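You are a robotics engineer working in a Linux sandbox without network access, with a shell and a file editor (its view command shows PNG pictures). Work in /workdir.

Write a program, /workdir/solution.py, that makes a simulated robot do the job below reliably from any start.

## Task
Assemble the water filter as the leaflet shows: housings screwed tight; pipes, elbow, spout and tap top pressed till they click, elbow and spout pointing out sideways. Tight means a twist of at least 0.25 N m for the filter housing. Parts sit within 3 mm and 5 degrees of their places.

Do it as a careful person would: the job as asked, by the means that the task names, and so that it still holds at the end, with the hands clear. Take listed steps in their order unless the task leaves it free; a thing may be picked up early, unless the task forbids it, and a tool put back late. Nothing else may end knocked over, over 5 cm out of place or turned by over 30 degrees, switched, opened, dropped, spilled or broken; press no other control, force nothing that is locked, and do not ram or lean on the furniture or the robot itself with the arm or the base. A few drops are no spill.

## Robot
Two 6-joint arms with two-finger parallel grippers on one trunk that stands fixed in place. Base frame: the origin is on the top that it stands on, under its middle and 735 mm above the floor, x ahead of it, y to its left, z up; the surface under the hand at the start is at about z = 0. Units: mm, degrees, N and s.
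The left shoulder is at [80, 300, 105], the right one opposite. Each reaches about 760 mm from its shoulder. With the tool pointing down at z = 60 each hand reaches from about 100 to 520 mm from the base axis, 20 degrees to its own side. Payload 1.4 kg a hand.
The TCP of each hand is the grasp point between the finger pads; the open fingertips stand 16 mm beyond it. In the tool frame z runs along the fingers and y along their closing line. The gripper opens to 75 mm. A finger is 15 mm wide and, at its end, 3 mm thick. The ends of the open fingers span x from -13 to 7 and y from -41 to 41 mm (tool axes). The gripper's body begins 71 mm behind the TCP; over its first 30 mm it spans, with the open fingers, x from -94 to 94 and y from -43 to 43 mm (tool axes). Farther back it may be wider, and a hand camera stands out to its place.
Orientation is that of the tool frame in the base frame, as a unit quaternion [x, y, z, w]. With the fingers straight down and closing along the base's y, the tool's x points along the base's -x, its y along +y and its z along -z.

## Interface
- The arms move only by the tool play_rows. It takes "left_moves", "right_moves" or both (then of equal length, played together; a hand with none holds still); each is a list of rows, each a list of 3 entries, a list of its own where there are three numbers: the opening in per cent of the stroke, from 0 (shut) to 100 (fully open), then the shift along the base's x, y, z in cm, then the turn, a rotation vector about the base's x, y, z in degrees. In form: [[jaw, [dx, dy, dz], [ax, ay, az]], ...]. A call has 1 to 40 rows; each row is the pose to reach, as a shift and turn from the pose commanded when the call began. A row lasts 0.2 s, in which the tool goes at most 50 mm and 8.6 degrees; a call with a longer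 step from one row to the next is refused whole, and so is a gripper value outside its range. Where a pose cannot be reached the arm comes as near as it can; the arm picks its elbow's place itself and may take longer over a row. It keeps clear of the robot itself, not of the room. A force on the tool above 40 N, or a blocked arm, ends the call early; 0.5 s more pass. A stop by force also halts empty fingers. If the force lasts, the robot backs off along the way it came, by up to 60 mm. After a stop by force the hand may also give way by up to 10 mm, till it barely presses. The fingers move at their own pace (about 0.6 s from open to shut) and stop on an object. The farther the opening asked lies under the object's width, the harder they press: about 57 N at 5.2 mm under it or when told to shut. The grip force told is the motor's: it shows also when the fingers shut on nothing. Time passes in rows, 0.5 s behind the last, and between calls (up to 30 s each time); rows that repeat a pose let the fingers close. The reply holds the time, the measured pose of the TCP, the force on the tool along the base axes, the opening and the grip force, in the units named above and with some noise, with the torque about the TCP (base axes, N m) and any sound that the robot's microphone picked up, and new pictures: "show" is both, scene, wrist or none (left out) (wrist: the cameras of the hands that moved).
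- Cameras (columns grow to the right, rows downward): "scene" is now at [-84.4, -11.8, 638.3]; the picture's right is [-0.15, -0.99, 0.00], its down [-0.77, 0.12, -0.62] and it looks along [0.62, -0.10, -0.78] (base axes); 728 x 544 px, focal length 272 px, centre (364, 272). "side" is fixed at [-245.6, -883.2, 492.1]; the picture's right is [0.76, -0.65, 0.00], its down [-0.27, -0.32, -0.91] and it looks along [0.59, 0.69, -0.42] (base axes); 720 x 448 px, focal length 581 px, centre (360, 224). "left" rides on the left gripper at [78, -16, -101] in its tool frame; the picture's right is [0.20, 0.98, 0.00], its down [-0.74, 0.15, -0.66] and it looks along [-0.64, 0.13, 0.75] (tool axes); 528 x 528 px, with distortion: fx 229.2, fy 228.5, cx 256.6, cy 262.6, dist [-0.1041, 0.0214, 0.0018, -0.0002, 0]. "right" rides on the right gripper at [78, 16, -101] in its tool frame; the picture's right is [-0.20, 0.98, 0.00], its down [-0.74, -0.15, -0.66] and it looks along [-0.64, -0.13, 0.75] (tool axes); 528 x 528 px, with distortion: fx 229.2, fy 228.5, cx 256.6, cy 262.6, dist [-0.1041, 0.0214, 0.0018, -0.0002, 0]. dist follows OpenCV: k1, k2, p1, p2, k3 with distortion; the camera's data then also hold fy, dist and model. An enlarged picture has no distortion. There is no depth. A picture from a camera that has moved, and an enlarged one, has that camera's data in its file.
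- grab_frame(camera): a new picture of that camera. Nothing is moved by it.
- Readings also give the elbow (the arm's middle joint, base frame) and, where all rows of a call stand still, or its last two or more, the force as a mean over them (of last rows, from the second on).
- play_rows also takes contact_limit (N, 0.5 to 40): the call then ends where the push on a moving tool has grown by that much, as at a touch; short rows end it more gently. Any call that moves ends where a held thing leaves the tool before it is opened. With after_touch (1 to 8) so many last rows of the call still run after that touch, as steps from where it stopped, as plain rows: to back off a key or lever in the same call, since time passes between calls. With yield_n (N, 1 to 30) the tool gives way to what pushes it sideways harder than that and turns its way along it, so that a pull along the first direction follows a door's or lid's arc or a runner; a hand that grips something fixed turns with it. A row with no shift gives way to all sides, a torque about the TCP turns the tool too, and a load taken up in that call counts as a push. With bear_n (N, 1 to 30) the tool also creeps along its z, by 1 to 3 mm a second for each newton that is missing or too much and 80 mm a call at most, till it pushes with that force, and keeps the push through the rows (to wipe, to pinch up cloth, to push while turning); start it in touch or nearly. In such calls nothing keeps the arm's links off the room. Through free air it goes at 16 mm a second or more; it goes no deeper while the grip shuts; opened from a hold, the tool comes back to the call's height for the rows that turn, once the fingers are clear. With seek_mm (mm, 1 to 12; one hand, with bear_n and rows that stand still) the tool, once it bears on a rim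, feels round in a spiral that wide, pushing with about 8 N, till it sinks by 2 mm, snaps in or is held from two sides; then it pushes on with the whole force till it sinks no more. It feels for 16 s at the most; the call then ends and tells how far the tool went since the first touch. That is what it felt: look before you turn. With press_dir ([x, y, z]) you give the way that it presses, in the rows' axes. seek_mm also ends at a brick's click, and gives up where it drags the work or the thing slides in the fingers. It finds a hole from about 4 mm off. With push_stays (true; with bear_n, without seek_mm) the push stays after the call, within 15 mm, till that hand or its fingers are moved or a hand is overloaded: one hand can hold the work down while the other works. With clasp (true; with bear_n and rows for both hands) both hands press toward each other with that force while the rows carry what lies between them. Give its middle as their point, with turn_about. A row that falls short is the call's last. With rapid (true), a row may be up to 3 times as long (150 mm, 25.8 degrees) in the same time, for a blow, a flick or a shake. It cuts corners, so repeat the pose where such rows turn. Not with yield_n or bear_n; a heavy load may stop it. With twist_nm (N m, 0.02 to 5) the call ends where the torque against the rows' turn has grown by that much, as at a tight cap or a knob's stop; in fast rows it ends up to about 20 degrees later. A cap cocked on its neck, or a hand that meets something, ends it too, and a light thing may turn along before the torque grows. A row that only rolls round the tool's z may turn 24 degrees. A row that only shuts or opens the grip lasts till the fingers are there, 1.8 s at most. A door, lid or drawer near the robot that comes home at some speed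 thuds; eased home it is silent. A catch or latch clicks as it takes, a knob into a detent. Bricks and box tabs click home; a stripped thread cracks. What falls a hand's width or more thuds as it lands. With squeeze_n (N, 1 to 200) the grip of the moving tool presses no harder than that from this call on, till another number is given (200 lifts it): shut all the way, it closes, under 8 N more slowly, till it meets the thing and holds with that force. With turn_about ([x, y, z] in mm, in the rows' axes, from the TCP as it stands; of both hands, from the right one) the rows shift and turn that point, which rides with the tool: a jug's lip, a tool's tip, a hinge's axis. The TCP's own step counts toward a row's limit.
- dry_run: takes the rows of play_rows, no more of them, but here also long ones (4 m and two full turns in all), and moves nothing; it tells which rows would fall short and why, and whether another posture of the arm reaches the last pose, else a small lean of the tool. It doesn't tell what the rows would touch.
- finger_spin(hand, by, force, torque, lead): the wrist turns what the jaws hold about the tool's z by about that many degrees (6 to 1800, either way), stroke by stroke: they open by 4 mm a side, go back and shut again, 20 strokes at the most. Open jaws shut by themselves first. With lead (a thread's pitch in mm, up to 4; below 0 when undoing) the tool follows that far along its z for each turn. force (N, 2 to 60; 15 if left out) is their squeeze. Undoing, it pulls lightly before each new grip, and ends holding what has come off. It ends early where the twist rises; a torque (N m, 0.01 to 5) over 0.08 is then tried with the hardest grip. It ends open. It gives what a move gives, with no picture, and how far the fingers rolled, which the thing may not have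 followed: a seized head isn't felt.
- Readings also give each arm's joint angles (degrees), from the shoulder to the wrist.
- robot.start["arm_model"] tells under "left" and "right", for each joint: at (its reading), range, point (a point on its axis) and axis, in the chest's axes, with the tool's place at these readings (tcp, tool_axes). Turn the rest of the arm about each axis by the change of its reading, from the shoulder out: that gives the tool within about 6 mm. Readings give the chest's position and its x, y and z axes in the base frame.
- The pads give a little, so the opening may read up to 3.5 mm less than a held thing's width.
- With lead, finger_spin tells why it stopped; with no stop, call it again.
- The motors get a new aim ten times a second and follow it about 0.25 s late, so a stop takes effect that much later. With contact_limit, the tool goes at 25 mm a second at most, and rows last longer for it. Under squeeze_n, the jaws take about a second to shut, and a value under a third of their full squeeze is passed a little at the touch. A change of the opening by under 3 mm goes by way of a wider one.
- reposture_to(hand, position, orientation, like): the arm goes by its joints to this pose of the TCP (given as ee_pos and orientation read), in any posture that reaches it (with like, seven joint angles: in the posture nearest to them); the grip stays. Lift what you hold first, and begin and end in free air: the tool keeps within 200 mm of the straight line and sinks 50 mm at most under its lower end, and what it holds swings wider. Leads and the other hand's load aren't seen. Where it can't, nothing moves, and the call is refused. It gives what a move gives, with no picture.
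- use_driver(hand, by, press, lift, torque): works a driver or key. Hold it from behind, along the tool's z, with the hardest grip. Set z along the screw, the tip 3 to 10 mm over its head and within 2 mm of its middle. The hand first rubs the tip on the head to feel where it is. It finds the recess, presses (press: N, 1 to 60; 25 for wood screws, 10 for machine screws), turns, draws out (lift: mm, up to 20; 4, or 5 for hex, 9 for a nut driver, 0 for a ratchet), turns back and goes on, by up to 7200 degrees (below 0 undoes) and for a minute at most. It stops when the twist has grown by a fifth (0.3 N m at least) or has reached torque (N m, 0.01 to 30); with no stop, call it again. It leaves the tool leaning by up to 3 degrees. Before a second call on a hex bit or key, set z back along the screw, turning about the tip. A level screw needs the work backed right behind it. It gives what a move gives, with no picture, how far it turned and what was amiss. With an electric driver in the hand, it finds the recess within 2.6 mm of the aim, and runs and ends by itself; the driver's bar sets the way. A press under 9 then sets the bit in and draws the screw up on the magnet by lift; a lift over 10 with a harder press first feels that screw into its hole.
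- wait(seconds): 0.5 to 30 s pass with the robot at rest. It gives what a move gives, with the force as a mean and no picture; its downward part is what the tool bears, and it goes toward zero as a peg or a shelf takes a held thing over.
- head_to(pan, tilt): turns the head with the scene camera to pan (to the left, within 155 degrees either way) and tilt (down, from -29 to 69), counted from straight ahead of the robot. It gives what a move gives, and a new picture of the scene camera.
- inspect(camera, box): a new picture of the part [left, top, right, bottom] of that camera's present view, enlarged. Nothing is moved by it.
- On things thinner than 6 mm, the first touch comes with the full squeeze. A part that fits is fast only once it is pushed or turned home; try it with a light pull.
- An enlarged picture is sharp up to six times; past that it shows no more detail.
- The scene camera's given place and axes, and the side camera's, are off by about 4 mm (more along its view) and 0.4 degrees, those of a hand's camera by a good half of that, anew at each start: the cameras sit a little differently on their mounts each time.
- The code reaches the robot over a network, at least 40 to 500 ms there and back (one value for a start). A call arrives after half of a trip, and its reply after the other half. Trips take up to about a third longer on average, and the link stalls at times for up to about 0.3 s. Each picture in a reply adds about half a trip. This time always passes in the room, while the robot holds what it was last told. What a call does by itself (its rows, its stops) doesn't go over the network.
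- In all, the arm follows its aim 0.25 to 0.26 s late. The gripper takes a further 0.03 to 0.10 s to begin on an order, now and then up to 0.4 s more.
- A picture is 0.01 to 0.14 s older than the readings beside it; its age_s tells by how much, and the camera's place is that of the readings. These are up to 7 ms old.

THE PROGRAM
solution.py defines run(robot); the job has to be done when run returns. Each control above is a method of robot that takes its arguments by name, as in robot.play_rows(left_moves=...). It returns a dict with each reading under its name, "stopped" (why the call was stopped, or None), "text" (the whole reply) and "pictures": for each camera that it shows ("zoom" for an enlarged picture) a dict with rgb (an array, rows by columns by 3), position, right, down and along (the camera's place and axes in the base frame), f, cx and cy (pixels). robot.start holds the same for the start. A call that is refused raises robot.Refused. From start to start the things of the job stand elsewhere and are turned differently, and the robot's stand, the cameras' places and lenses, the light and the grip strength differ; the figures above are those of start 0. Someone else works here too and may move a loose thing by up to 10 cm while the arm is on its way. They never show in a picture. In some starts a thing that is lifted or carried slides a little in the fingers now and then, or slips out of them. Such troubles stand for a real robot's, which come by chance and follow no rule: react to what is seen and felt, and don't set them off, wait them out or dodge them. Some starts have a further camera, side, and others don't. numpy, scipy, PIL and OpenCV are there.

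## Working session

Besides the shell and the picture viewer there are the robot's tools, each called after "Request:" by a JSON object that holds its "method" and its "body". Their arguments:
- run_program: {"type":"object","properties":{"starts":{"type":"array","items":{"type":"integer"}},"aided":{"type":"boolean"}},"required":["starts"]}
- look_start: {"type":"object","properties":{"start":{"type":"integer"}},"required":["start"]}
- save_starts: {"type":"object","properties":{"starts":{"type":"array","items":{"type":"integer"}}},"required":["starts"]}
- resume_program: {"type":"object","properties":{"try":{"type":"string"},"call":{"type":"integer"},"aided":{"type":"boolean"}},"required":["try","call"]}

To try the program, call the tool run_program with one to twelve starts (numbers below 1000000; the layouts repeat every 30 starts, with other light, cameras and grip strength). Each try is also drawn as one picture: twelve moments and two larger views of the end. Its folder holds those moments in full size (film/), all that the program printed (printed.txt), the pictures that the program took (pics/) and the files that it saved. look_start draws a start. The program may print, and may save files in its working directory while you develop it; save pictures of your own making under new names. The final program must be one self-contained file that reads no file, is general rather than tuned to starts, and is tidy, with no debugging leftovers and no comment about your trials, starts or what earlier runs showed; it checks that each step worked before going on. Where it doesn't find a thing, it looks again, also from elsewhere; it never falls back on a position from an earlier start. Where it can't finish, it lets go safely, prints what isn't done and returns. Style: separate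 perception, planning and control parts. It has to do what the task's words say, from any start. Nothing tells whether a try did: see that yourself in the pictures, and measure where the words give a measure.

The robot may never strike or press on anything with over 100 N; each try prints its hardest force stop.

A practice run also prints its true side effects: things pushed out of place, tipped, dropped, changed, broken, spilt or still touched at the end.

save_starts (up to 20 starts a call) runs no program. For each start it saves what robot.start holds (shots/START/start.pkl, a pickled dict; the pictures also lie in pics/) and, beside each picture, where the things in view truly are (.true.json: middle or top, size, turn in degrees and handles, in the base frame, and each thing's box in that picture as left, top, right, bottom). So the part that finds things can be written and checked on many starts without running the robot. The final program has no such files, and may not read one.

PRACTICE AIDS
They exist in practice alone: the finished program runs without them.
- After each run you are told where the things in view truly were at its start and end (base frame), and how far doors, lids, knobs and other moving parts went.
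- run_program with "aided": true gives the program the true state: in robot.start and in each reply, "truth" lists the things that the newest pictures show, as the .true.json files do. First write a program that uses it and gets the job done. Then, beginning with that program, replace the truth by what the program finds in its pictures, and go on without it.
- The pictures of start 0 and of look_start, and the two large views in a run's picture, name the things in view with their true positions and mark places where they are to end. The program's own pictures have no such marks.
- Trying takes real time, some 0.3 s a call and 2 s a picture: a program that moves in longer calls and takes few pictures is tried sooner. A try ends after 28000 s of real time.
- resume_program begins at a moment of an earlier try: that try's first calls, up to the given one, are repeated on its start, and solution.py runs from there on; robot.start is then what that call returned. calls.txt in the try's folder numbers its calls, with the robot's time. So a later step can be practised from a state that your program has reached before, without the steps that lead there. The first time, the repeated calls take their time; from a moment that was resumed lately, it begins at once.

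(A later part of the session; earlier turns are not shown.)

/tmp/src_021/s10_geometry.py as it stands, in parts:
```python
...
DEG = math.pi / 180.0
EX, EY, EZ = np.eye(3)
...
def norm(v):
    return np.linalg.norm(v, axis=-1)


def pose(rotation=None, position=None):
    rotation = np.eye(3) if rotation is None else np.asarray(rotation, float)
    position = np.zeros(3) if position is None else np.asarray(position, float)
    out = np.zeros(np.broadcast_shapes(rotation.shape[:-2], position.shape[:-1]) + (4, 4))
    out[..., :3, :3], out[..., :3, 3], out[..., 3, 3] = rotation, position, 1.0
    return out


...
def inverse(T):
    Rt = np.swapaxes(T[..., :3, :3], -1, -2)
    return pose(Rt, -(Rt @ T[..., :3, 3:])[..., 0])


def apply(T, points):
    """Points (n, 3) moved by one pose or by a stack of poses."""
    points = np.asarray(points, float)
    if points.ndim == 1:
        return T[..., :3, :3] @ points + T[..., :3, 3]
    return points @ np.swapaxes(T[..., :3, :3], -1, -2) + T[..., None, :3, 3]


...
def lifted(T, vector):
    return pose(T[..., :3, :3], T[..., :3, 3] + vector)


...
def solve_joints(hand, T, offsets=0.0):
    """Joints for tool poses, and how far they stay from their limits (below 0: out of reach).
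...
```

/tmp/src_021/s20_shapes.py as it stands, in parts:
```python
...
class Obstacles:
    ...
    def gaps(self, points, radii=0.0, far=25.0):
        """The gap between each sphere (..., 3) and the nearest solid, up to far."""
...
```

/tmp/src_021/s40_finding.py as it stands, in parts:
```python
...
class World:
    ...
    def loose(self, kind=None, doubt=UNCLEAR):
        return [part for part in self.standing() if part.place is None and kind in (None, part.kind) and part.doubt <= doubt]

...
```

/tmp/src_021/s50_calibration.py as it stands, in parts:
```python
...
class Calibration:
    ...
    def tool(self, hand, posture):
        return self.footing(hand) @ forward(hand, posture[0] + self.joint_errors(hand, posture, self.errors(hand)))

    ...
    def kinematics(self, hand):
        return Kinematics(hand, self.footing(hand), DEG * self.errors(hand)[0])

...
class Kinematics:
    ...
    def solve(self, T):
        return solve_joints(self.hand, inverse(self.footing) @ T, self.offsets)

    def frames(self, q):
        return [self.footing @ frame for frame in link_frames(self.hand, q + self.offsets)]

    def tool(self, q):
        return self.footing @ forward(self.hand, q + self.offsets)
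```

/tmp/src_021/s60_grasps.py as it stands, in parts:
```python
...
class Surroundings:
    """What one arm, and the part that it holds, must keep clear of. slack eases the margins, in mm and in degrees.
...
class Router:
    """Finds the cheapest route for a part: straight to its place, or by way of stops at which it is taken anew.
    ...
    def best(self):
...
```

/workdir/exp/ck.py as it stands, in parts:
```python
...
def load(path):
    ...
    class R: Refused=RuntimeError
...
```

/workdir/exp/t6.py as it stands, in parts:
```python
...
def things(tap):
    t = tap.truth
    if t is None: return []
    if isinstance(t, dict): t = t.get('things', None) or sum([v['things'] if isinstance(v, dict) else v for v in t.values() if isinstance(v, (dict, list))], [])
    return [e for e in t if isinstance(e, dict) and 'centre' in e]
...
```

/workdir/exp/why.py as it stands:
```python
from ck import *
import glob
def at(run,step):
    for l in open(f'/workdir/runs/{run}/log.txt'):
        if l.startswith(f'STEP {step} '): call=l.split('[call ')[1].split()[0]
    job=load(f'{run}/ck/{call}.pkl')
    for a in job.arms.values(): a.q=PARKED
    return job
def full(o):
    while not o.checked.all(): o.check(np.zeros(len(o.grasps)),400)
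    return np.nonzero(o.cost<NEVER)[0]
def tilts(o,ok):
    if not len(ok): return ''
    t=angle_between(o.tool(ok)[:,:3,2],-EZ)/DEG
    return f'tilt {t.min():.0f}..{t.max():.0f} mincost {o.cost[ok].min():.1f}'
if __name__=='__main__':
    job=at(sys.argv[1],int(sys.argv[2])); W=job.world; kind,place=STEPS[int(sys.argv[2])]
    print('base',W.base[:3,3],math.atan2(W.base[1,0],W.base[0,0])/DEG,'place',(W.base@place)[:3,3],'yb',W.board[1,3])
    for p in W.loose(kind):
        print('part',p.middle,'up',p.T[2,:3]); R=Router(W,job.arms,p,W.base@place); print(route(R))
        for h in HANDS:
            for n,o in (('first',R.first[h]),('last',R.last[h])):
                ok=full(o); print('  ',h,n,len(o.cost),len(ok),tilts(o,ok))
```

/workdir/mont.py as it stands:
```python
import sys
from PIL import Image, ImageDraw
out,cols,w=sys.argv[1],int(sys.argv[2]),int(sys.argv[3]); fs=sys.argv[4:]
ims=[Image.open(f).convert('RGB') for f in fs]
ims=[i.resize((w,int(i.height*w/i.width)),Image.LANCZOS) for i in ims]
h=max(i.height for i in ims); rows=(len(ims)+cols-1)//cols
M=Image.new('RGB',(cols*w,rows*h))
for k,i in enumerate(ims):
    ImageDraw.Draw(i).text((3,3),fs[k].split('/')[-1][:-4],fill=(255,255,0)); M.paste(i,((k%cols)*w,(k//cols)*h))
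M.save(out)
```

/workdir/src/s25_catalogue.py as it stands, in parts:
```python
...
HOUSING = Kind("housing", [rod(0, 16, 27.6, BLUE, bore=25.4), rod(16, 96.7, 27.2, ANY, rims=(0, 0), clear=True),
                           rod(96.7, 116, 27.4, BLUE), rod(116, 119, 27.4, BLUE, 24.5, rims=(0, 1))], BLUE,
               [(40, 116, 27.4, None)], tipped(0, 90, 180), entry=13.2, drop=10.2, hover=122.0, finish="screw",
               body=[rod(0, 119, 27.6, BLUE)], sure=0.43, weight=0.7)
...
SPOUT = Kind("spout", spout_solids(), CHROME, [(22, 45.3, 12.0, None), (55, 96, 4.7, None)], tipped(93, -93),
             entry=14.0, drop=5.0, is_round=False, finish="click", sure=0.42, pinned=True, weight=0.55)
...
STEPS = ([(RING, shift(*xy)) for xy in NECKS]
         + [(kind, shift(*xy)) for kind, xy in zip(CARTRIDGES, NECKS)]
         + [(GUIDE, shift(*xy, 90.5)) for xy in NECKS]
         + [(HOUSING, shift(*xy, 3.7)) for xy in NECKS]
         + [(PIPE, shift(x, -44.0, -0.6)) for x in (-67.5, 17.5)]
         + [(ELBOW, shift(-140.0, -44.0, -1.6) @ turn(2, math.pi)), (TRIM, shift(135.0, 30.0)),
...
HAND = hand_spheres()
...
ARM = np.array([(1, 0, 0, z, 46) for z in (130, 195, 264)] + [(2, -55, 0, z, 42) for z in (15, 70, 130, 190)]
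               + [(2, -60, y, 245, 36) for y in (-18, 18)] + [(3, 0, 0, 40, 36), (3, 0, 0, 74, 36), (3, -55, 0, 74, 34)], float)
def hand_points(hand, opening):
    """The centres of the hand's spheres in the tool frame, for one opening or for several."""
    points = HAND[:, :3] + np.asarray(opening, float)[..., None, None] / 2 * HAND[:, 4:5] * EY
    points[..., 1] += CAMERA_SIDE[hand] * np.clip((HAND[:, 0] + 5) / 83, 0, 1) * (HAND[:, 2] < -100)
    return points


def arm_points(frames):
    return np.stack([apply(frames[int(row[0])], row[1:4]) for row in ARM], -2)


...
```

View /workdir/v/m.png

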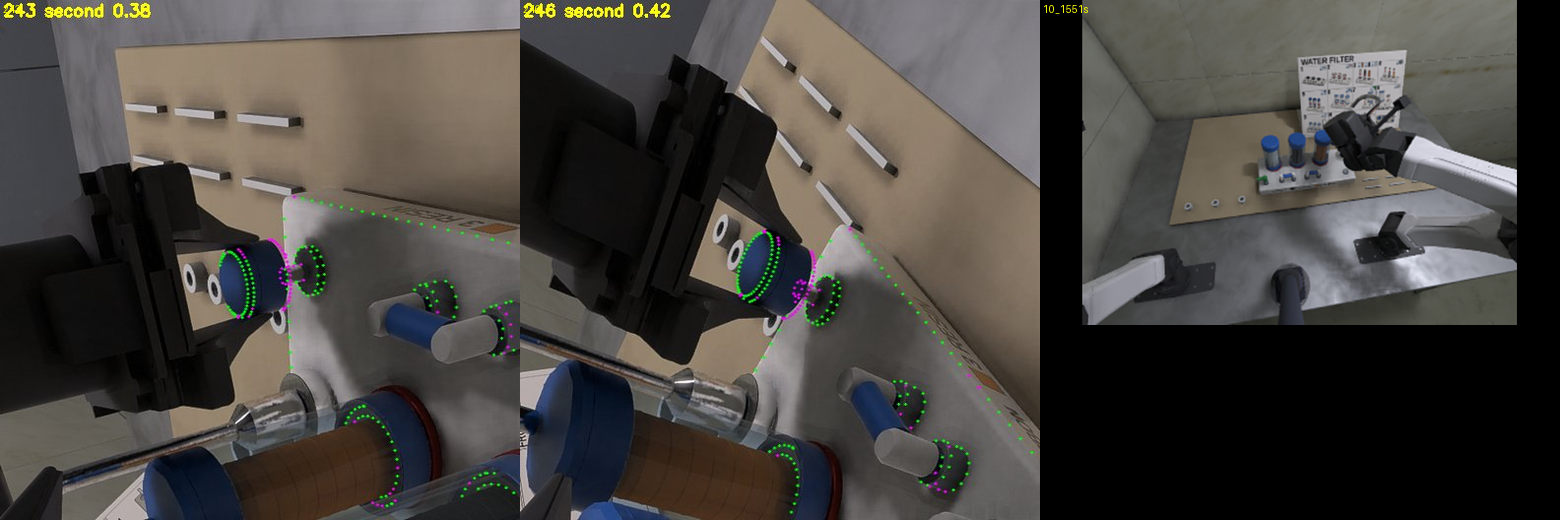

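```bash
cd /workdir/exp; cat ck.py; ls ../runs/021_start20/pics | grep -E "^(79|80|81|82)" | tr '\n' ' '; cat ../runs/021_start20/pics/$(ls ../runs/021_start20/pics | grep -E "^80.*json" | head -1) | head -c 700; sed -n '797,810p' ../runs/021_start20/calls.txt; cat ../src/s65_paths.py
```

```text
import os,sys
os.environ['OMP_NUM_THREADS']=os.environ['OPENBLAS_NUM_THREADS']='1'
sys.path.insert(0,'/workdir/src'); os.chdir('/workdir/exp')
import numpy as np, pickle
np.set_printoptions(precision=1,suppress=True,linewidth=170)
import s90_job as J
from s90_job import *
import devlog
def load(path):
    g=vars(J); names=devlog._named(g)
    names.update({k:v for k,v in g.items() if isinstance(v,type)})
    class R: Refused=RuntimeError
    names['robot']=R(); names['none']={}
    class U(pickle.Unpickler):
        def persistent_load(s,k): return names[k]
        def find_class(s,m,n): return g[n] if n in g and isinstance(g[n],type) and 'numpy' not in m and 'scipy' not in m else super().find_class(m,n)
    job=U(open('/workdir/runs/'+path,'rb')).load(); W=job.world
    if not hasattr(W,'holders'):
        W.holders=W.board
        for p in W.parts: p.doubt=int(p.doubtful); p.misses=0
    return job
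def route(R):
    leg=R.best()
    if leg is None: return 'NONE take=%s'%R.can_take()
    tables={(way,hand):np.array([stop[way][hand].by_grasp() for stop in R.stops]).reshape(-1,len(g)) for way in (0,1) for hand,g in R.grasps.items()}
    legs,cost=R.cheapest(tables); out=[f'{cost:.1f}']
    for hand,grasp,take,leave,_,_ in legs:
        d=lambda o:(lambda k:f"tilt{angle_between(o.tool(k)[:3,2],-EZ)/DEG:.0f} c{o.cost[k]:.1f} at{o.part_pose(k)[:3,3].round()} up{o.part_pose(k)[2,:3].round(1)}{'S' if o.seated else ''}")(o.best_for(grasp))
        g=R.grasps[hand]
        out.append(f"  {hand} w{g.width[grasp]:.0f} gc{g.cost[grasp]:.1f} z{g.T[grasp][:3,2].round(1)}: {d(take[0]) if take[0] is not None else ''} > {d(leave[0])}")
    return '\n'.join(out)
794_zoom.json 794_zoom.png 796_zoom.json 796_zoom.png 798_zoom.json 798_zoom.png 806_zoom.json 806_zoom.png 808_zoom.json 808_zoom.png 811_zoom.json 811_zoom.png 817_zoom.json 817_zoom.png 821_zoom.json 821_zoom.png 823_zoom.json 823_zoom.png 825_zoom.json 825_zoom.png {"position": [314.7, -177.7, 196.3], "right": [0.6741, 0.7372, 0.048], "down": [0.5131, -0.5139, 0.6874], "along": [0.5313, -0.4387, -0.7246], "f": 517.6, "cx": 260.1, "cy": 400.6, "age_s": 0.066}797 1644.8 s play_rows
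798 1644.9 s inspect
799 1647.5 s play_rows
800 1648.6 s play_rows
801 1649.8 s play_rows
802 1651.0 s play_rows
803 1652.2 s play_rows
804 1653.5 s play_rows
805 1654.7 s play_rows
806 1655.7 s play_rows
807 1656.9 s play_rows
808 1659.2 s play_rows
809 1659.3 s inspect
810 1665.2 s play_rows
from s60_grasps import *  #DEV

# ======================================================================================
# PLANNING, PATHS: moves through free air, and postures from which the hand's camera sees well.
# ======================================================================================

CRUISING_HEIGHT = 150.0


class Pathfinder:
    """Paths for one arm. load: points (tool frame) of what it carries."""

    def __init__(self, around, opening, load, random):
        self.around, self.arm, self.random = around, around.arm, random
        self.points = np.r_[hand_points(around.hand, opening), load]
        self.radii = np.r_[HAND[:, 3] + HAND[:, 5], np.ones(len(load))]

    def room(self, q):
        """For postures: the room round the arm, the hand and its load, and the height of their lowest point."""
        tools = self.arm.tool(q)
        points = apply(tools, self.points)
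        gaps = np.minimum(self.around.all.gaps(points, self.radii).min(-1), self.around.arm_gaps(q))
        gaps = np.minimum(gaps, self.around.body.gaps(points[..., :len(HAND), :], HAND[:, 3] + SELF_MARGINS).min(-1))
        solved, margin = self.arm.solve(tools)
        steady = (margin > -1.5 * DEG) & (np.abs(solved - q).max(-1) < 1e-3)
        return np.where(steady, gaps, -NEVER), (points[..., 2] - self.radii).min(-1)

    def edge_cost(self, a, b, least):
        """Seconds for a straight move of the joints, more where it passes close to things or sweeps low."""
        if not np.abs(a - b).max():
            return 0.0
        rough = apply(self.arm.tool(np.linspace(a, b, 5)), self.points[::9])
        length = norm(np.diff(rough, axis=0)).sum(0).max()
        q = np.linspace(a, b, 3 + int(length / 14))
        gaps, lowest = self.room(q)
        if gaps.min() < least:
            return NEVER
        sweep = norm(np.diff(self.arm.tool(q)[:, :2, 3], axis=0))
        low = ramp(lowest[1:], CRUISING_HEIGHT, CRUISING_HEIGHT - 60.0) @ sweep
        return 0.4 + max(length / 230.0, np.abs(a - b).max() / 0.7) + low / 90.0 + length / 12.0 * np.mean(ramp(gaps, 22.0, 0.0) ** 2)

    def path(self, start, goal):
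        """Joint waypoints after the start, or None. Both ends may first be raised by the shoulder."""
        least = min(2.0, self.room(np.array([start, goal]))[0].min() - 1.0)
        direct = self.edge_cost(start, goal, least)
        if direct < 1.0 + max(np.abs(start - goal).max() / 0.6, norm(difference(*self.arm.tool(np.array([start, goal])))[:3]) / 180):
            return [goal]
        raises = np.array([(0, 0), (-6, 0), (-14, 0), (-24, 0), (-16, 10), (-34, 14)]) @ np.eye(6)[1:3] * DEG
        ups, downs = ([(self.edge_cost(end, end + r, least), end + r) for r in raises] for end in (start, goal))
        ups, downs = ([entry for entry in side if entry[0] < NEVER] for side in (ups, downs))
        best = (direct, [goal])
        for (up, a), (down, b) in sorted(itertools.product(ups, downs), key=lambda pair: pair[0][0] + pair[1][0]):
            if up + down + np.abs(a - b).max() / 0.7 < best[0]:
                best = min(best, (up + self.edge_cost(a, b, least) + down, [a, b, goal]), key=lambda entry: entry[0])
        for _ in range(60 if best[0] >= NEVER and ups and downs else 0):
            (up, a), (down, b) = (side[self.random.integers(len(side))] for side in (ups, downs))
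            via = (a + b + PARKED * self.random.uniform(0, 1)) / 2 + self.random.normal(size=6) * 0.3
            via = via.clip(JOINT_LOW + 0.1, JOINT_HIGH - 0.1)
            cost = up + down + self.edge_cost(a, via, least)
            if cost < best[0]:
                best = min(best, (cost + self.edge_cost(via, b, least), [a, via, b, goal]), key=lambda entry: entry[0])
        return best[1] if best[0] < NEVER else None

    def viewpoints(self, point, distances, screens, lowest=35.0):
        """Free postures from which the camera has a point in plain view, and the camera's places."""
        count, random, hand = 2500, self.random, self.around.hand
        height, heading = np.arcsin(random.uniform(math.sin(lowest * DEG), 1.0, count)), random.uniform(0, 2 * math.pi, count)
        away = np.c_[np.cos(height) * np.cos(heading), np.cos(height) * np.sin(heading), np.sin(height)]
        eyes = point + away * random.uniform(*distances, (count, 1))
        sight = frame_along(unit((-0.3, -0.004 * CAMERA_SIDE[hand], 1.0)))
        facing = turn(2, heading) @ turn(1, -math.pi / 2 - height) @ turn(2, random.uniform(0, 2 * math.pi, count))
        tools = pose(facing[:, :3, :3] @ sight.T, eyes) @ pose(position=-CAMERA_AT[hand])
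        q, margin = self.arm.solve(tools)
        some = np.nonzero(margin > 7 * DEG)[0][:150]
        some = some[self.room(q[some])[0] > 20.0]
        some = [k for k in some if not any(screen.hide(point[None] + 30.0 * away[k], eyes[k])[0] for screen in screens)]
        return q[some], eyes[some]


def hidden_cost(kind, T, eye, screens):
    """From 0 to 1, for how much of a part's lower end is hidden from a camera, and of its tip if it has to point a way."""
    seen = ~np.any([screen.hide(apply(T, kind.hull), eye) for screen in screens], 0)
    cost = ramp(np.average(seen, weights=1.0 / (kind.hull[:, 2] + 15.0)), 0.8, 0.25)
    tip = kind.hull[:, 0] > 0.6 * kind.hull[:, 0].max()
    return cost + 0.6 * ramp(seen[tip].mean(), 0.8, 0.2) * (kind in POINTERS)


class Survey:
    """Which spots of the table still need a look from a hand. Those hidden from the head count most;
    a thorough survey takes in all the others too."""

    def __init__(self, world, head, thorough):
        x, y = np.meshgrid(np.arange(60.0, 680.0, 22.0), world.board[1, 3] + np.arange(-605.0, 606.0, 22.0))
        cells = np.stack([x.ravel(), y.ravel(), np.zeros(x.size)], 1)
        cells[:, 2] = np.where(world.over_base(cells), world.base[2, 3], world.floor(cells)) + 12.0
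        self.cells = cells[world.on_table(cells) & (world.obstacles().gaps(cells) > 6.0)]
        self.world, self.on_base, self.least = world, thorough, 1.5 if thorough else 5.0
        hidden = head.hidden(self.cells, world.screens() + world.fittings)
        self.need = np.where(hidden, 1.0, 0.12 * thorough)
        self.near = norm(self.cells[:, None] - self.cells) < 110.0

    def worth_while(self):
        return (self.near @ self.need).max() > self.least

    def next_aim(self):
        around = self.near[(self.near @ self.need).argmax()]
        aim = np.average(self.cells[around], 0, self.need[around])
        self.need[around] *= 0.6
        return aim

    def best_eyes(self, aim, eyes):
        """The numbers of the camera's places, those first from which least is hidden."""
        around, screens = norm(self.cells - aim) < 140.0, self.world.screens() + self.world.fittings
        hidden = [np.any([screen.hide(self.cells[around], eye) for screen in screens], 0) for eye in eyes]
        return np.argsort([row @ self.need[around] for row in hidden])

    def seen(self, view):
        clear = view.inside(view.project(self.cells), 30) & ~view.hidden(self.cells, self.world.screens() + self.world.fittings)
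        self.need[clear] *= 0.1
```

```bash
cd /workdir/exp; cat > lean.py <<'E'
from why import *
import json
def tool_from_pic(job,run,n,hand):
    j=json.load(open(f'/workdir/runs/{run}/pics/{n:03d}_zoom.json'))
    C=pose(np.array([j['right'],j['down'],j['along']]).T,np.array(j['position']))
    return C@inverse(job.eyes.lens_mounts[hand])
job=at('021_start20',17); W=job.world; kind,place=STEPS[17]
p=W.loose(kind)[0]; R=Router(W,job.arms,p,W.base@place); leg=R.best()
arm=job.arms[leg.hand]; K=arm.kinematics()
sp=[p for p in W.parts if p.kind is SPOUT][0]
for h in (9,0):
    q,m=K.solve(lifted(leg.target,h*EZ)@leg.T); print('q',q/DEG); f=K.frames(q)
    pts=apply(sp.T,SPOUT.hull); pts=pts[pts[:,2]>170]
    for k in (3,4,6): print(k,apply(inverse(f[k]),pts).round().astype(int).tolist())
    A=R.around[leg.hand]; print('arm',A.all.gaps(arm_points(f),ARM[:,4],far=99).round(), 'hand',A.things.gaps(apply(f[6],hand_points(leg.hand,32.)),HAND[:,3],far=99)[-26:].round())
    print(f[3][:3,3],f[4][:3,3],f[6][:3,3])
for n in (794,796,798,806,808): 
    T=tool_from_pic(job,'021_start20',n,'right'); print(n,T[:3,3],solve_joints('right',T)[0]/DEG)
E
python3 lean.py
```

```text
q [ 23.9  -5.4 120.1  63.1  -2.  -94.6]
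3 [[-50, -105, 98], [-43, -130, 147], [-71, -65, 127], [-62, -77, 102], [-44, -127, 117], [-43, -120, 132], [-63, -75, 118], [-47, -112, 112], [-60, -96, 103], [-71, -65, 142], [-55, -86, 100], [-65, -71, 137], [-69, -71, 110], [-49, -116, 103], [-51, -95, 99]]
4 [[-50, -105, 23], [-43, -130, 72], [-71, -66, 53], [-62, -78, 28], [-44, -127, 43], [-43, -121, 58], [-63, -75, 44], [-47, -112, 37], [-60, -96, 28], [-71, -65, 68], [-55, -86, 26], [-65, -71, 62], [-69, -72, 36], [-49, -116, 28], [-51, -95, 24]]
6 [[66, -38, -143], [90, -29, -94], [29, -64, -113], [40, -54, -138], [87, -31, -124], [80, -30, -109], [37, -55, -123], [72, -35, -129], [58, -50, -138], [28, -64, -98], [47, -46, -141], [34, -57, -104], [34, -61, -131], [76, -36, -138], [56, -41, -142]]
arm [99. 99. 99. 99. 99. 99. 99. 96. 99. 81. 65. 41.] hand [43. 35. 30. 30. 33. 37. 63. 84. 27. 55. 84. 24. 53. 81. 29. 53. 78. 39. 51. 70. 61. 55. 50. 46. 35. 19.]
[ 285.8 -199.   317.9] [ 286.1 -199.5  243.9] [ 308.6 -237.9   77.7]
q [ 23.9  -5.  121.8  60.9  -2.  -94.6]
3 [[-50, -105, 89], [-43, -130, 138], [-71, -65, 118], [-62, -77, 93], [-44, -127, 108], [-43, -120, 123], [-63, -75, 109], [-47, -112, 103], [-60, -96, 94], [-71, -65, 133], [-55, -86, 91], [-65, -71, 128], [-69, -72, 101], [-49, -116, 94], [-51, -95, 90]]
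4 [[-50, -105, 14], [-43, -130, 63], [-71, -66, 44], [-62, -78, 19], [-44, -127, 34], [-43, -121, 49], [-63, -75, 35], [-47, -112, 28], [-60, -96, 19], [-71, -65, 59], [-55, -86, 17], [-65, -72, 54], [-69, -72, 27], [-49, -116, 19], [-51, -95, 15]]
6 [[66, -38, -152], [90, -29, -103], [29, -64, -122], [40, -54, -147], [87, -31, -133], [80, -30, -118], [37, -55, -132], [72, -35, -138], [58, -50, -147], [28, -64, -107], [47, -46, -150], [34, -57, -113], [34, -61, -140], [76, -36, -147], [56, -41, -151]]
arm [99. 99. 99. 99. 99. 99. 99. 90. 99. 76. 58. 32.] hand [34. 35. 30. 30. 33. 37. 59. 78. 27. 55. 81. 24. 53. 73. 29. 53. 69. 38. 46. 63. 61. 55. 51. 47. 35. 19.]
[ 285.8 -199.   308.9] [ 286.1 -199.5  234.9] [ 308.6 -237.9   68.7]
794 [ 354.2 -673.5   64.1] [-57.4  44.9  56.2  76.1  -1.   94.5]
796 [ 381.1 -231.1   91.7] [ 6.3 18.5 90.6 69.3 -2.1 38.2]
798 [ 379.9 -229.    79.9] [ 7.3 16.7 95.4 64.2 -0.9 38.5]
806 [ 379.8 -231.5   99.1] [ 7.4 16.2 91.5 68.7  0.1 38.2]
808 [ 341.2 -311.8   93.2] [-35.9  11.6 123.8  64.3 -49.8  85.5]
```

```bash
cd /workdir/exp; cat >> lean.py <<'E'
import glob
for fn in sorted(glob.glob('/workdir/runs/021_start20/pics/8[3-9]*_zoom.json'))[:14]:
    n=int(fn.split('/')[-1][:3]); T=tool_from_pic(job,'021_start20',n,'right'); print(n,T[:3,3],solve_joints('right',T)[0]/DEG)
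E
python3 lean.py | tail -14; tail -3 ../runs/021_start20/calls.txt; sed -n '1,12p' ../runs/021_start20/calls.txt
```

```text
806 [ 379.8 -231.5   99.1] [ 7.4 16.2 91.5 68.7  0.1 38.2]
808 [ 341.2 -311.8   93.2] [-35.9  11.6 123.8  64.3 -49.8  85.5]
837 [ -2.  -22.7 539.6] [ 128.5   43.9   13.8 -162.5   42.3  -21.8]
839 [ 274.6 -275.3  269.9] [-21.5 -40.1 111.8  73.7 -21.7  99.8]
843 [ 284.1 -210.9  235.7] [ 54.2 -19.2 107.7  79.8  34.7 -75.3]
847 [ 482.3 -242.2   74.6] [ 12.   37.4  65.7  73.7  -2.6 -61.5]
853 [ 480.9 -243.2   71.1] [ 11.6  36.5  68.   71.9  -3.3 -61.8]
855 [ 309.9 -234.    96.7] [ 22.9  -4.  114.5  66.9  -2.4 -80.6]
857 [ 310.9 -235.7   90.1] [ 22.2  -3.3 115.3  65.9  -2.8 -81.1]
868 [ 309.  -234.5   88.3] [ 22.7  -3.9 116.3  65.   -2.7 -80.7]
870 [286.7  21.  220.6] [ 59.1  68.   13.8 154.7  23.6  67.2]
883 [ 309.1 -233.2   86.5] [ 22.9  -3.5 116.3  65.   -2.8 -80.9]
885 [282.6  23.4 187. ] [ 62.3  76.9  13.8 157.1  25.7  39.5]
898 [ 310.2 -231.9   86.7] [ 22.8  -3.  115.8  65.3  -3.2 -81.7]
920 1831.6 s inspect
921 1831.8 s inspect
922 1832.0 s inspect
1 4.6 s play_rows
2 5.5 s reposture_to
3 10.1 s play_rows
4 10.9 s reposture_to
5 12.1 s head_to
6 13.3 s head_to
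7 13.5 s inspect
8 13.7 s inspect
9 13.9 s inspect
10 14.1 s inspect
11 14.2 s inspect
12 14.4 s inspect
```

```bash
cd /workdir/exp; cat > lean2.py <<'E'
from why import *
import json,glob
def tool_from_pic(job,run,n,hand):
    j=json.load(open(f'/workdir/runs/{run}/pics/{n:03d}_zoom.json'))
    C=pose(np.array([j['right'],j['down'],j['along']]).T,np.array(j['position']))
    return C@inverse(job.eyes.lens_mounts[hand])
job=at('021_start20',17); W=job.world; kind,place=STEPS[17]
K=job.arms['right'].kinematics()
q=solve_joints('right',tool_from_pic(job,'021_start20',868,'right'))[0]
T=K.tool(q); print(T[:3,3]); T=lifted(T,-12*EZ); q=K.solve(T)[0]; f=K.frames(q)
for p in W.parts:
    if p.kind in (SPOUT,HOUSING):
        pts=apply(p.T,p.kind.hull); pts=pts[pts[:,2]>pts[:,2].max()-(60 if p.kind is SPOUT else 5)]
        if norm(pts-T[:3,3]).min()<200:
            print(p.kind.name)
            for k in (3,6): print(k,apply(inverse(f[k]),pts).round().astype(int).tolist())
A=Surroundings(W,job.arms,'right')
print('arm',A.all.gaps(arm_points(f),ARM[:,4],far=99).round(), 'hand',A.things.gaps(apply(f[6],hand_points('right',32.)),HAND[:,3],far=99)[-21:].round())
E
python3 lean2.py; cd ..;  d=runs/021_start20; python3 mont.py v/m.png 3 520 $d/pics/870_zoom.png $d/pics/885_zoom.png $d/film/11_*.png;  ls $d/pics | grep -E "^8[6-9].*png" | tr '\n' ' '
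```

```text
[ 308.4 -241.1   87.8]
housing
3 [[-97, 97, 147], [-124, 60, 150], [-136, 109, 150], [-146, 82, 150], [-98, 70, 150], [-139, 68, 150], [-121, 112, 147], [-106, 108, 147], [-95, 82, 147], [-141, 98, 147]]
6 [[-152, -82, -92], [-120, -115, -89], [-169, -120, -88], [-145, -134, -89], [-126, -87, -89], [-129, -128, -89], [-170, -104, -91], [-164, -90, -92], [-137, -83, -92], [-159, -127, -92]]
housing
3 [[-101, 28, 147], [-59, 11, 150], [-103, -13, 150], [-75, -16, 150], [-75, 34, 150], [-63, -5, 150], [-110, 1, 147], [-110, 16, 147], [-87, 33, 147], [-91, -15, 147]]
6 [[-85, -97, -93], [-62, -57, -90], [-44, -104, -90], [-37, -77, -90], [-87, -70, -90], [-46, -63, -90], [-59, -109, -93], [-74, -107, -93], [-88, -82, -93], [-40, -92, -93]]
spout
3 [[-42, -99, 96], [-36, -124, 146], [-63, -59, 126], [-54, -71, 101], [-37, -121, 116], [-57, -65, 152], [-36, -115, 131], [-55, -69, 117], [-40, -106, 111], [-53, -89, 101], [-63, -58, 141], [-48, -80, 99], [-57, -65, 136], [-61, -65, 109], [-42, -110, 101], [-44, -89, 97]]
6 [[49, -56, -146], [75, -53, -97], [6, -71, -115], [19, -64, -140], [71, -54, -126], [14, -65, -89], [65, -52, -111], [17, -64, -125], [56, -54, -132], [38, -65, -140], [6, -71, -100], [29, -59, -143], [13, -65, -106], [13, -69, -132], [59, -57, -141], [38, -56, -144]]
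arm [99. 99. 99. 99. 99. 99. 99. 89. 99. 72. 56. 39.] hand [15. 43. 71. 13. 42. 71. 21. 47. 75. 24. 51. 76. 30. 42. 61. 42. 54. 56. 54. 50. 42.]
868_zoom.png 870_zoom.png 883_zoom.png 885_zoom.png 898_zoom.png 
```

View /workdir/start0/pics/000_side.png

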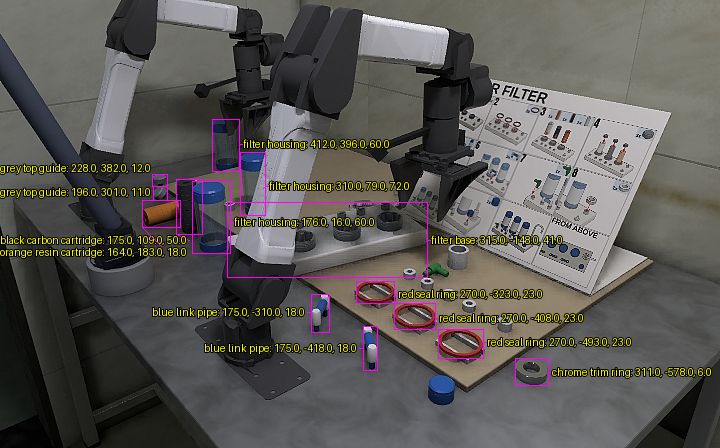

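```bash
cd /workdir; d=runs/021_start20/dbg; python3 mont.py v/m.png 4 400 $d/22[6-9].jpg $d/23[0-4].jpg $d/259.jpg $d/260.jpg runs/021_start20/film/11_*.png; sed -n '/^STEP 16/,/^STEP 17/p' runs/021_start20/log.txt | grep -vE "glide|  sight |head cost|hand costs" | cut -c1-150 | head -50
```

```text
STEP 16 spout [call 753 t 1517 cpu 129 mem 314]
  leg right 30.28 stop tilt 34 > 60 w 24.00 at [431.1 -397.2 31.7] [call 753 t 1517 cpu 131 mem 467]
   look prior 0.17 -24.49 ((0.59 65.68) (0.36 18.63))
   examined spout (1.39) moved [-19.5 47.1 -1.31] 168.50
   gripped 8.80 of 9.40
   slipped? (0.19 0.15 0.14 0.12 0.09 0.08 0.10 0.10)
   held 0.19 [-0.01 1.09 2.37] [4.00 -1.25 -0.34] #228
  onward 4.64 final [376.6 -234.0 46.1] [0.00 0.00 1.00]
   slipped? (0.16 0.22 0.17 0.12 0.08 0.08 0.08 0.08)
   held 0.22 [1.01 0.28 -3.32] [0.56 2.19 -0.46] #229
  at [0.46 -3.38 24.0]
   slipped? (0.21 0.21 0.16 0.13 0.01 0.06 0.03 0.11)
   held 0.21 [0.50 0.09 -0.18] [0.07 -0.49 -0.15] #230
  at [0.02 -1.13 18.9]
   aligned 0.43 21.22 [3.38 4.49 6.41] [0.89 -0.06 -0.12]
   TWICE spout 0.15 0.32 along 4.60 [-1.83 -2.33 -5.39] [-1.36 0.96 0.44] #231
  entered [0.55 0.82 16.7] of 14.00
  push 3.50 [-0.04 -1.09 10.1] read [3.20 -1.20 2.10] 8.80
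   TEXT 774 (heard: snap)
  down [-0.00 -0.29 5.35]
  push 3.00 [0.22 -0.74 5.53] read [-0.90 0.80 1.40] 8.80
   aligned 0.74 206.69 [0.36 -0.69 -0.63] [0.18 0.15 -0.25]
  TURNED spout 0.31 0.98 -0.81 -2.87 #232
   aligned 0.61 118.61 [-0.42 0.50 2.07] [-0.23 0.46 -0.28]
  TURNED spout 0.25 1.00 0.17 1.49 #233
   aligned 0.73 174.86 [0.35 -1.38 0.90] [-0.18 0.19 -0.41]
  TURNED spout 0.22 1.00 -0.12 -1.95 #234
STEP 17 tap top [call 789 t 1623 cpu 138 mem 467]
```

View /workdir/v/m.png

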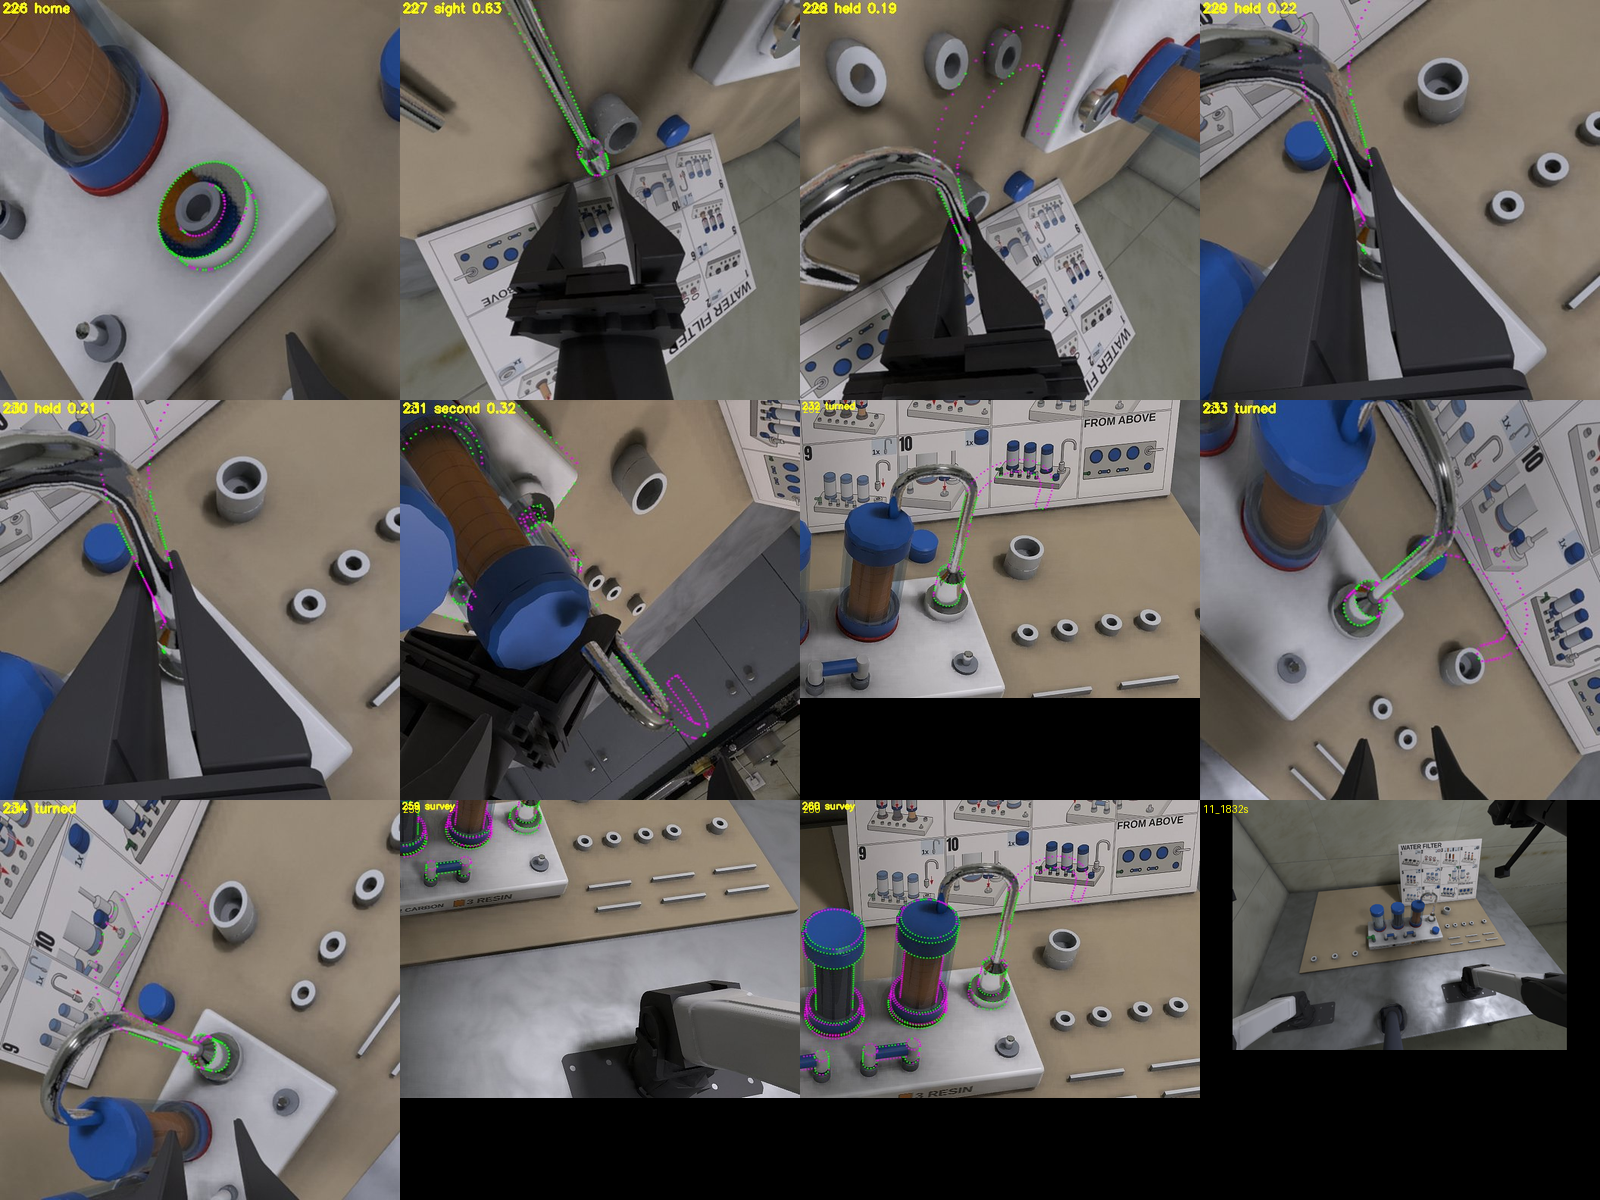

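```bash
cd /workdir; sed -n '330,490p' src/s60_grasps.py; cd exp; python3 why.py 021_start27 17 | cut -c1-200; python3 why.py 021_start21 8 | cut -c1-200
```

```text
        return Options(around, kind, grasps, place, poses, ids, extra, kind.hover * place[:3, 2], True, kind.leeway)

    def add_stops(self):
        """A stop is (options for leaving, options for taking), each for both hands."""
        kind, world, without = self.kind, self.world, [self.part] * (self.place is not None)
        spots = free_spots(world, min(kind.shape.reach + 6.0, 56.0), without)
        things = Obstacles(solid for solid in world.obstacles(without).solids if solid not in world.floors)
        arounds = [self.around, {hand: around.eased(0.0, -4.0) for hand, around in self.around.items()}]
        for rest, shaky in zip(resting_poses(kind), kind.shaky):
            ways = [{hand: floor_ways(kind, hand, self.grasps[hand], rest, leaving) for hand in HANDS} for leaving in (1, 0)]
            yaws = [0.0] if kind.is_round and abs(rest[2, 2]) > 0.9 else np.arange(12) * 30 * DEG
            for spot, yaw in itertools.product(spots, yaws):
                station = pose(position=spot) @ turn(2, yaw)
                hull = apply(station @ rest, kind.hull)
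                if things.gaps(hull).min() < 12.0 or np.ptp(world.floor(hull)) or not world.on_table(hull, 30.0).all():
                    continue
                self.stops.append([{hand: Options(around[hand], kind, self.grasps[hand], station, *way[hand])
                                    for hand in HANDS} for way, around in zip(ways, arounds)])
                for options in self.stops[-1][0].values():
                    options.cost += shaky
        for socket in world.sockets(kind) if self.place is not None else []:
            spare = kind is SPOUT or norm(socket[:3, 3] - self.place[:3, 3]) > 15.0
            if spare and set(world.intruders(kind, socket)) <= {self.part}:
                for yaw in [0.0] if kind is PIPE else np.arange(12) * 30 * DEG:
                    options = {hand: self.seat_options(hand, socket @ turn(2, yaw)) for hand in HANDS}
                    self.stops.append([options, options])

    def search(self, rounds):
        """The first leg of the cheapest route, checking only what the cheapest routes so far rely on."""
        tables = {(way, hand): np.array([stop[way][hand].by_grasp() for stop in self.stops]).reshape(-1, len(grasps))
                  for way in (0, 1) for hand, grasps in self.grasps.items()}
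        for _ in range(rounds):
            legs, cost = self.cheapest(tables)
            if cost >= NEVER:
                return None
            sound = True
            for hand, grasp, take, leave, before, after in legs:
                for (options, stop), way, rest in ((take, 1, after), (leave, 0, before)):
                    if options is not None and not options.checked[options.best_for(grasp)]:
                        options.check(rest)
                        sound = False
                        if stop is not None:
                            tables[way, hand][stop] = options.by_grasp()
                            tables[1 - way, hand][stop] = self.stops[stop][1 - way][hand].by_grasp()
            if sound:
                _, grasp, take, leave, _, _ = legs[0]
                return Leg(grasp, take[0], leave[0], cost, leave[1] is None)
        return None

    def cheapest(self, tables):
        """Dynamic programming backward from the place, over up to three stops."""
        last = {hand: self.last[hand].by_grasp() if self.last else np.full(len(self.grasps[hand]), NEVER) for hand in HANDS}
        holding, lying = [last], []
        for _ in range(3 if self.stops else 0):
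            takes = [(tables[1, hand] + self.grasps[hand].cost + holding[-1][hand]).min(1) for hand in HANDS]
            lying.append(REGRASP + np.min(takes, 0) * bool(self.last))
            holding.append({hand: np.minimum(last[hand], (tables[0, hand] + lying[-1][:, None]).min(0)) for hand in HANDS})
        takes = {hand: (self.first[hand].by_grasp() if self.first else self.start[hand]) + self.grasps[hand].cost for hand in HANDS}
        source, legs, cost = {hand: (self.first.get(hand), None) for hand in HANDS}, [], None
        while True:
            ahead = holding.pop()
            hand = min(HANDS, key=lambda h: (takes[h] + ahead[h]).min())
            grasp = int((takes[hand] + ahead[hand]).argmin())
            cost = float(takes[hand][grasp] + ahead[hand][grasp]) if cost is None else cost
            after = ahead[hand] + self.grasps[hand].cost
            if cost >= NEVER or last[hand][grasp] <= ahead[hand][grasp]:
                return legs + [(hand, grasp, source[hand], (self.last.get(hand), None), takes[hand], after)], cost
            stop = int((tables[0, hand][:, grasp] + lying.pop()).argmin())
            legs.append((hand, grasp, source[hand], (self.stops[stop][0][hand], stop), takes[hand], after))
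            if not self.last:
                return legs, cost
            takes = {h: tables[1, h][stop] + self.grasps[h].cost for h in HANDS}
            source = {h: (self.stops[stop][1][h], stop) for h in HANDS}

    def can_take(self):
        """Whether any grasp reaches the part where it lies."""
        for hand, options in self.first.items():
            while not options.checked.all() and not (options.cost[options.checked] < NEVER).any():
                options.check(self.grasps[hand].cost, 250)
        return any((options.cost[options.checked] < NEVER).any() for options in self.first.values())

    def set_down_anyhow(self, hand):
        """A leg that lets the held part go as low over a free spot as it can, in whatever attitude."""
        kind, grasps, steps = self.kind, self.grasps[hand], np.arange(12) * 30 * DEG
        tools = turn(2, steps)[:, None, None] @ turn(1, math.pi - steps[:6] / 2)[:, None] @ turn(2, steps)
        poses = set_on_floor(kind, tools.reshape(-1, 4, 4) @ inverse(grasps.T[-1]))
        poses[:, :2, 3] -= apply(poses, kind.shape.middle)[:, :2]
        poses[:, 2, 3] += 2.0 + np.maximum(4.0 - floor_gaps(hand, poses @ grasps.T[-1], np.full(len(poses), grasps.width[-1])), 0.0)
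        falls, legs = 0.2 * apply(poses, kind.shape.middle)[:, 2], []
        for spot in free_spots(self.world, kind.shape.reach + 6.0, []):
            options = Options(self.around[hand], kind, grasps, pose(position=spot), poses, np.full(len(poses), -1), falls)
            options.check(np.zeros(len(grasps)), len(poses))
            if (options.cost < NEVER).any():
                legs.append(Leg(-1, None, options, options.cost.min(), False))
        return min(legs, key=lambda leg: leg.cost, default=None)

    def best(self):
        if self.first and not self.can_take():
            return None
        direct = self.search(120) if self.last else None
        if direct is not None and direct.cost < REGRASP + 6.0:
            return direct
        self.add_stops()
        return self.search(250) or direct


class Stroke:
    """The best way to turn a housing clockwise in one grip: the hand, and its poses in the housing's frame."""

    STEP = 7.5 * DEG

    def __init__(self, world, arms, part):
        self.cost, count = NEVER, round(2 * math.pi / self.STEP)
        spins = turn(2, -np.arange(count) * self.STEP)
        for hand in HANDS:
            around, grasps = Surroundings(world, arms, hand, [part]), grasps_of(part.kind, hand)
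            grasps = grasps.subset((grasps.T[:, 2, 2] < -0.2) & (grasps.T[:, 2, 3] > 80.0))
            for T, width, back in zip(grasps.T, grasps.width, grasps.back):
                tools = part.T @ spins @ T
                q, margin = around.arm.solve(tools)
                free, shunned = margin > 4.0 * DEG, around.shunned_cost(tools)
                if free.any():
                    gaps = np.minimum(around.hand_gaps(tools[free], FULL_OPENING), around.arm_gaps(q[free]) - 5.0)
                    free[free] = gaps > 0.5
                for first, length in runs(free & (np.abs(np.roll(q, -1, 0) - q).max(1) < 3.0 * self.STEP), 22):
                    some = (first + np.arange(length)) % count
                    cost = 40.0 / length + 2.0 * (1.0 + T[2, 2]) + np.mean(reach_cost(margin[some])) + shunned[some].max()
                    ways_out = tools[some[[0, length // 2, -1]]] @ shift(z=-back)
                    if (cost < self.cost and around.arm.solve(ways_out[0])[1] > 0.5 * DEG
                            and around.hand_gaps(ways_out, FULL_OPENING).min() > 0.0):
                        self.hand, self.cost, self.width, self.back = hand, cost, width, back
                        self.T, self.angle = spins[first] @ T, (length - 1) * self.STEP


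def recentred(frame, start, end):
    """A frame shifted most of the way toward the upright axis about which the tool has turned."""
    move = inverse(frame) @ end @ inverse(start) @ frame
    turning = np.eye(2) - move[:2, :2]
    centre = np.linalg.solve(turning.T @ turning + 0.8 * np.eye(2), turning.T @ apply(move, 100.0 * EZ)[:2])
    return frame @ shift(*np.clip(centre, -4.0, 4.0))


def runs(mask, longest):
    """The stretches of a cyclic mask, as first index and length, cut to a longest length."""
    twice = np.r_[mask, mask, False]
    lengths = [min(longest, int(twice[first:].argmin())) for first in range(len(mask))]
    return [(first, length) for first, length in enumerate(lengths) if length > 3]


def blockers(world, arms, part, place, slack):
    """The loose parts, nearest first, without which a part would have a route."""
    spots = [part.middle] + ([] if place is None else [place[:3, 3]])
    distance = lambda other: min(other.solid().distance(np.array(spots)))
    near = sorted((other for other in world.loose() if other is not part and distance(other) < 220.0), key=distance)
    has_route = lambda gone: gone and Router(world, arms, part, place, ignoring=gone, slack=slack).best() is not None
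    if not has_route(near):
        return []
    for other in near[::-1]:
        fewer = [kept for kept in near if kept is not other]
        near = fewer if has_route(fewer) else near
    return near
base [336.4 179.5  45.8] 166.32438560919715 place [214.7 250.2  46.7] yb 105.91884257275095
part [ 208.8 -349.5   10.5] up [ 0. -0.  1.]
9.2
  right w32 gc1.1 z[-0.1  0.  -1. ]: tilt7 c0.0 at[ 209. -350.   -0.] up[ 0. -0.  1.] > tilt8 c0.0 at[190.   1.   0.] up[0. 0. 1.]
  left w32 gc1.1 z[ 0.  0. -1.]: tilt0 c0.0 at[190.   1.   0.] up[0. 0. 1.] > tilt1 c0.0 at[215. 250.  47.] up[0. 0. 1.]S
   left first 198 0 
   left last 1052 132 tilt 1..60 mincost 0.0
   right first 1231 228 tilt 0..45 mincost 0.0
   right last 335 0 
base [ 343.1 -197.4   47.9] -90.00943782984383 place [ 370.7 -258.1  137.7] yb -199.0861756289166
part [198.8 -54.7  15.9] up [0. 1. 0.]
11.0
  left w32 gc1.5 z[-0.8  0.  -0.6]: tilt40 c0.0 at[210. -54.  16.] up[ 1.  -0.3  0. ] > tilt11 c0.1 at[197.  -0.   3.] up[0.7 0.  0.7]
  right w32 gc2.2 z[ 0.3  0.  -1. ]: tilt29 c0.0 at[197.  -0.   3.] up[-0.6 -0.3  0.7] > tilt15 c0.2 at[ 371. -258.  138.] up[-0.  0.  1.]S
   left first 544 70 tilt 1..47 mincost 0.0
   left last 0 0 
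   right first 593 50 tilt 1..37 mincost 0.0
   right last 191 138 tilt 1..45 mincost 0.2
```

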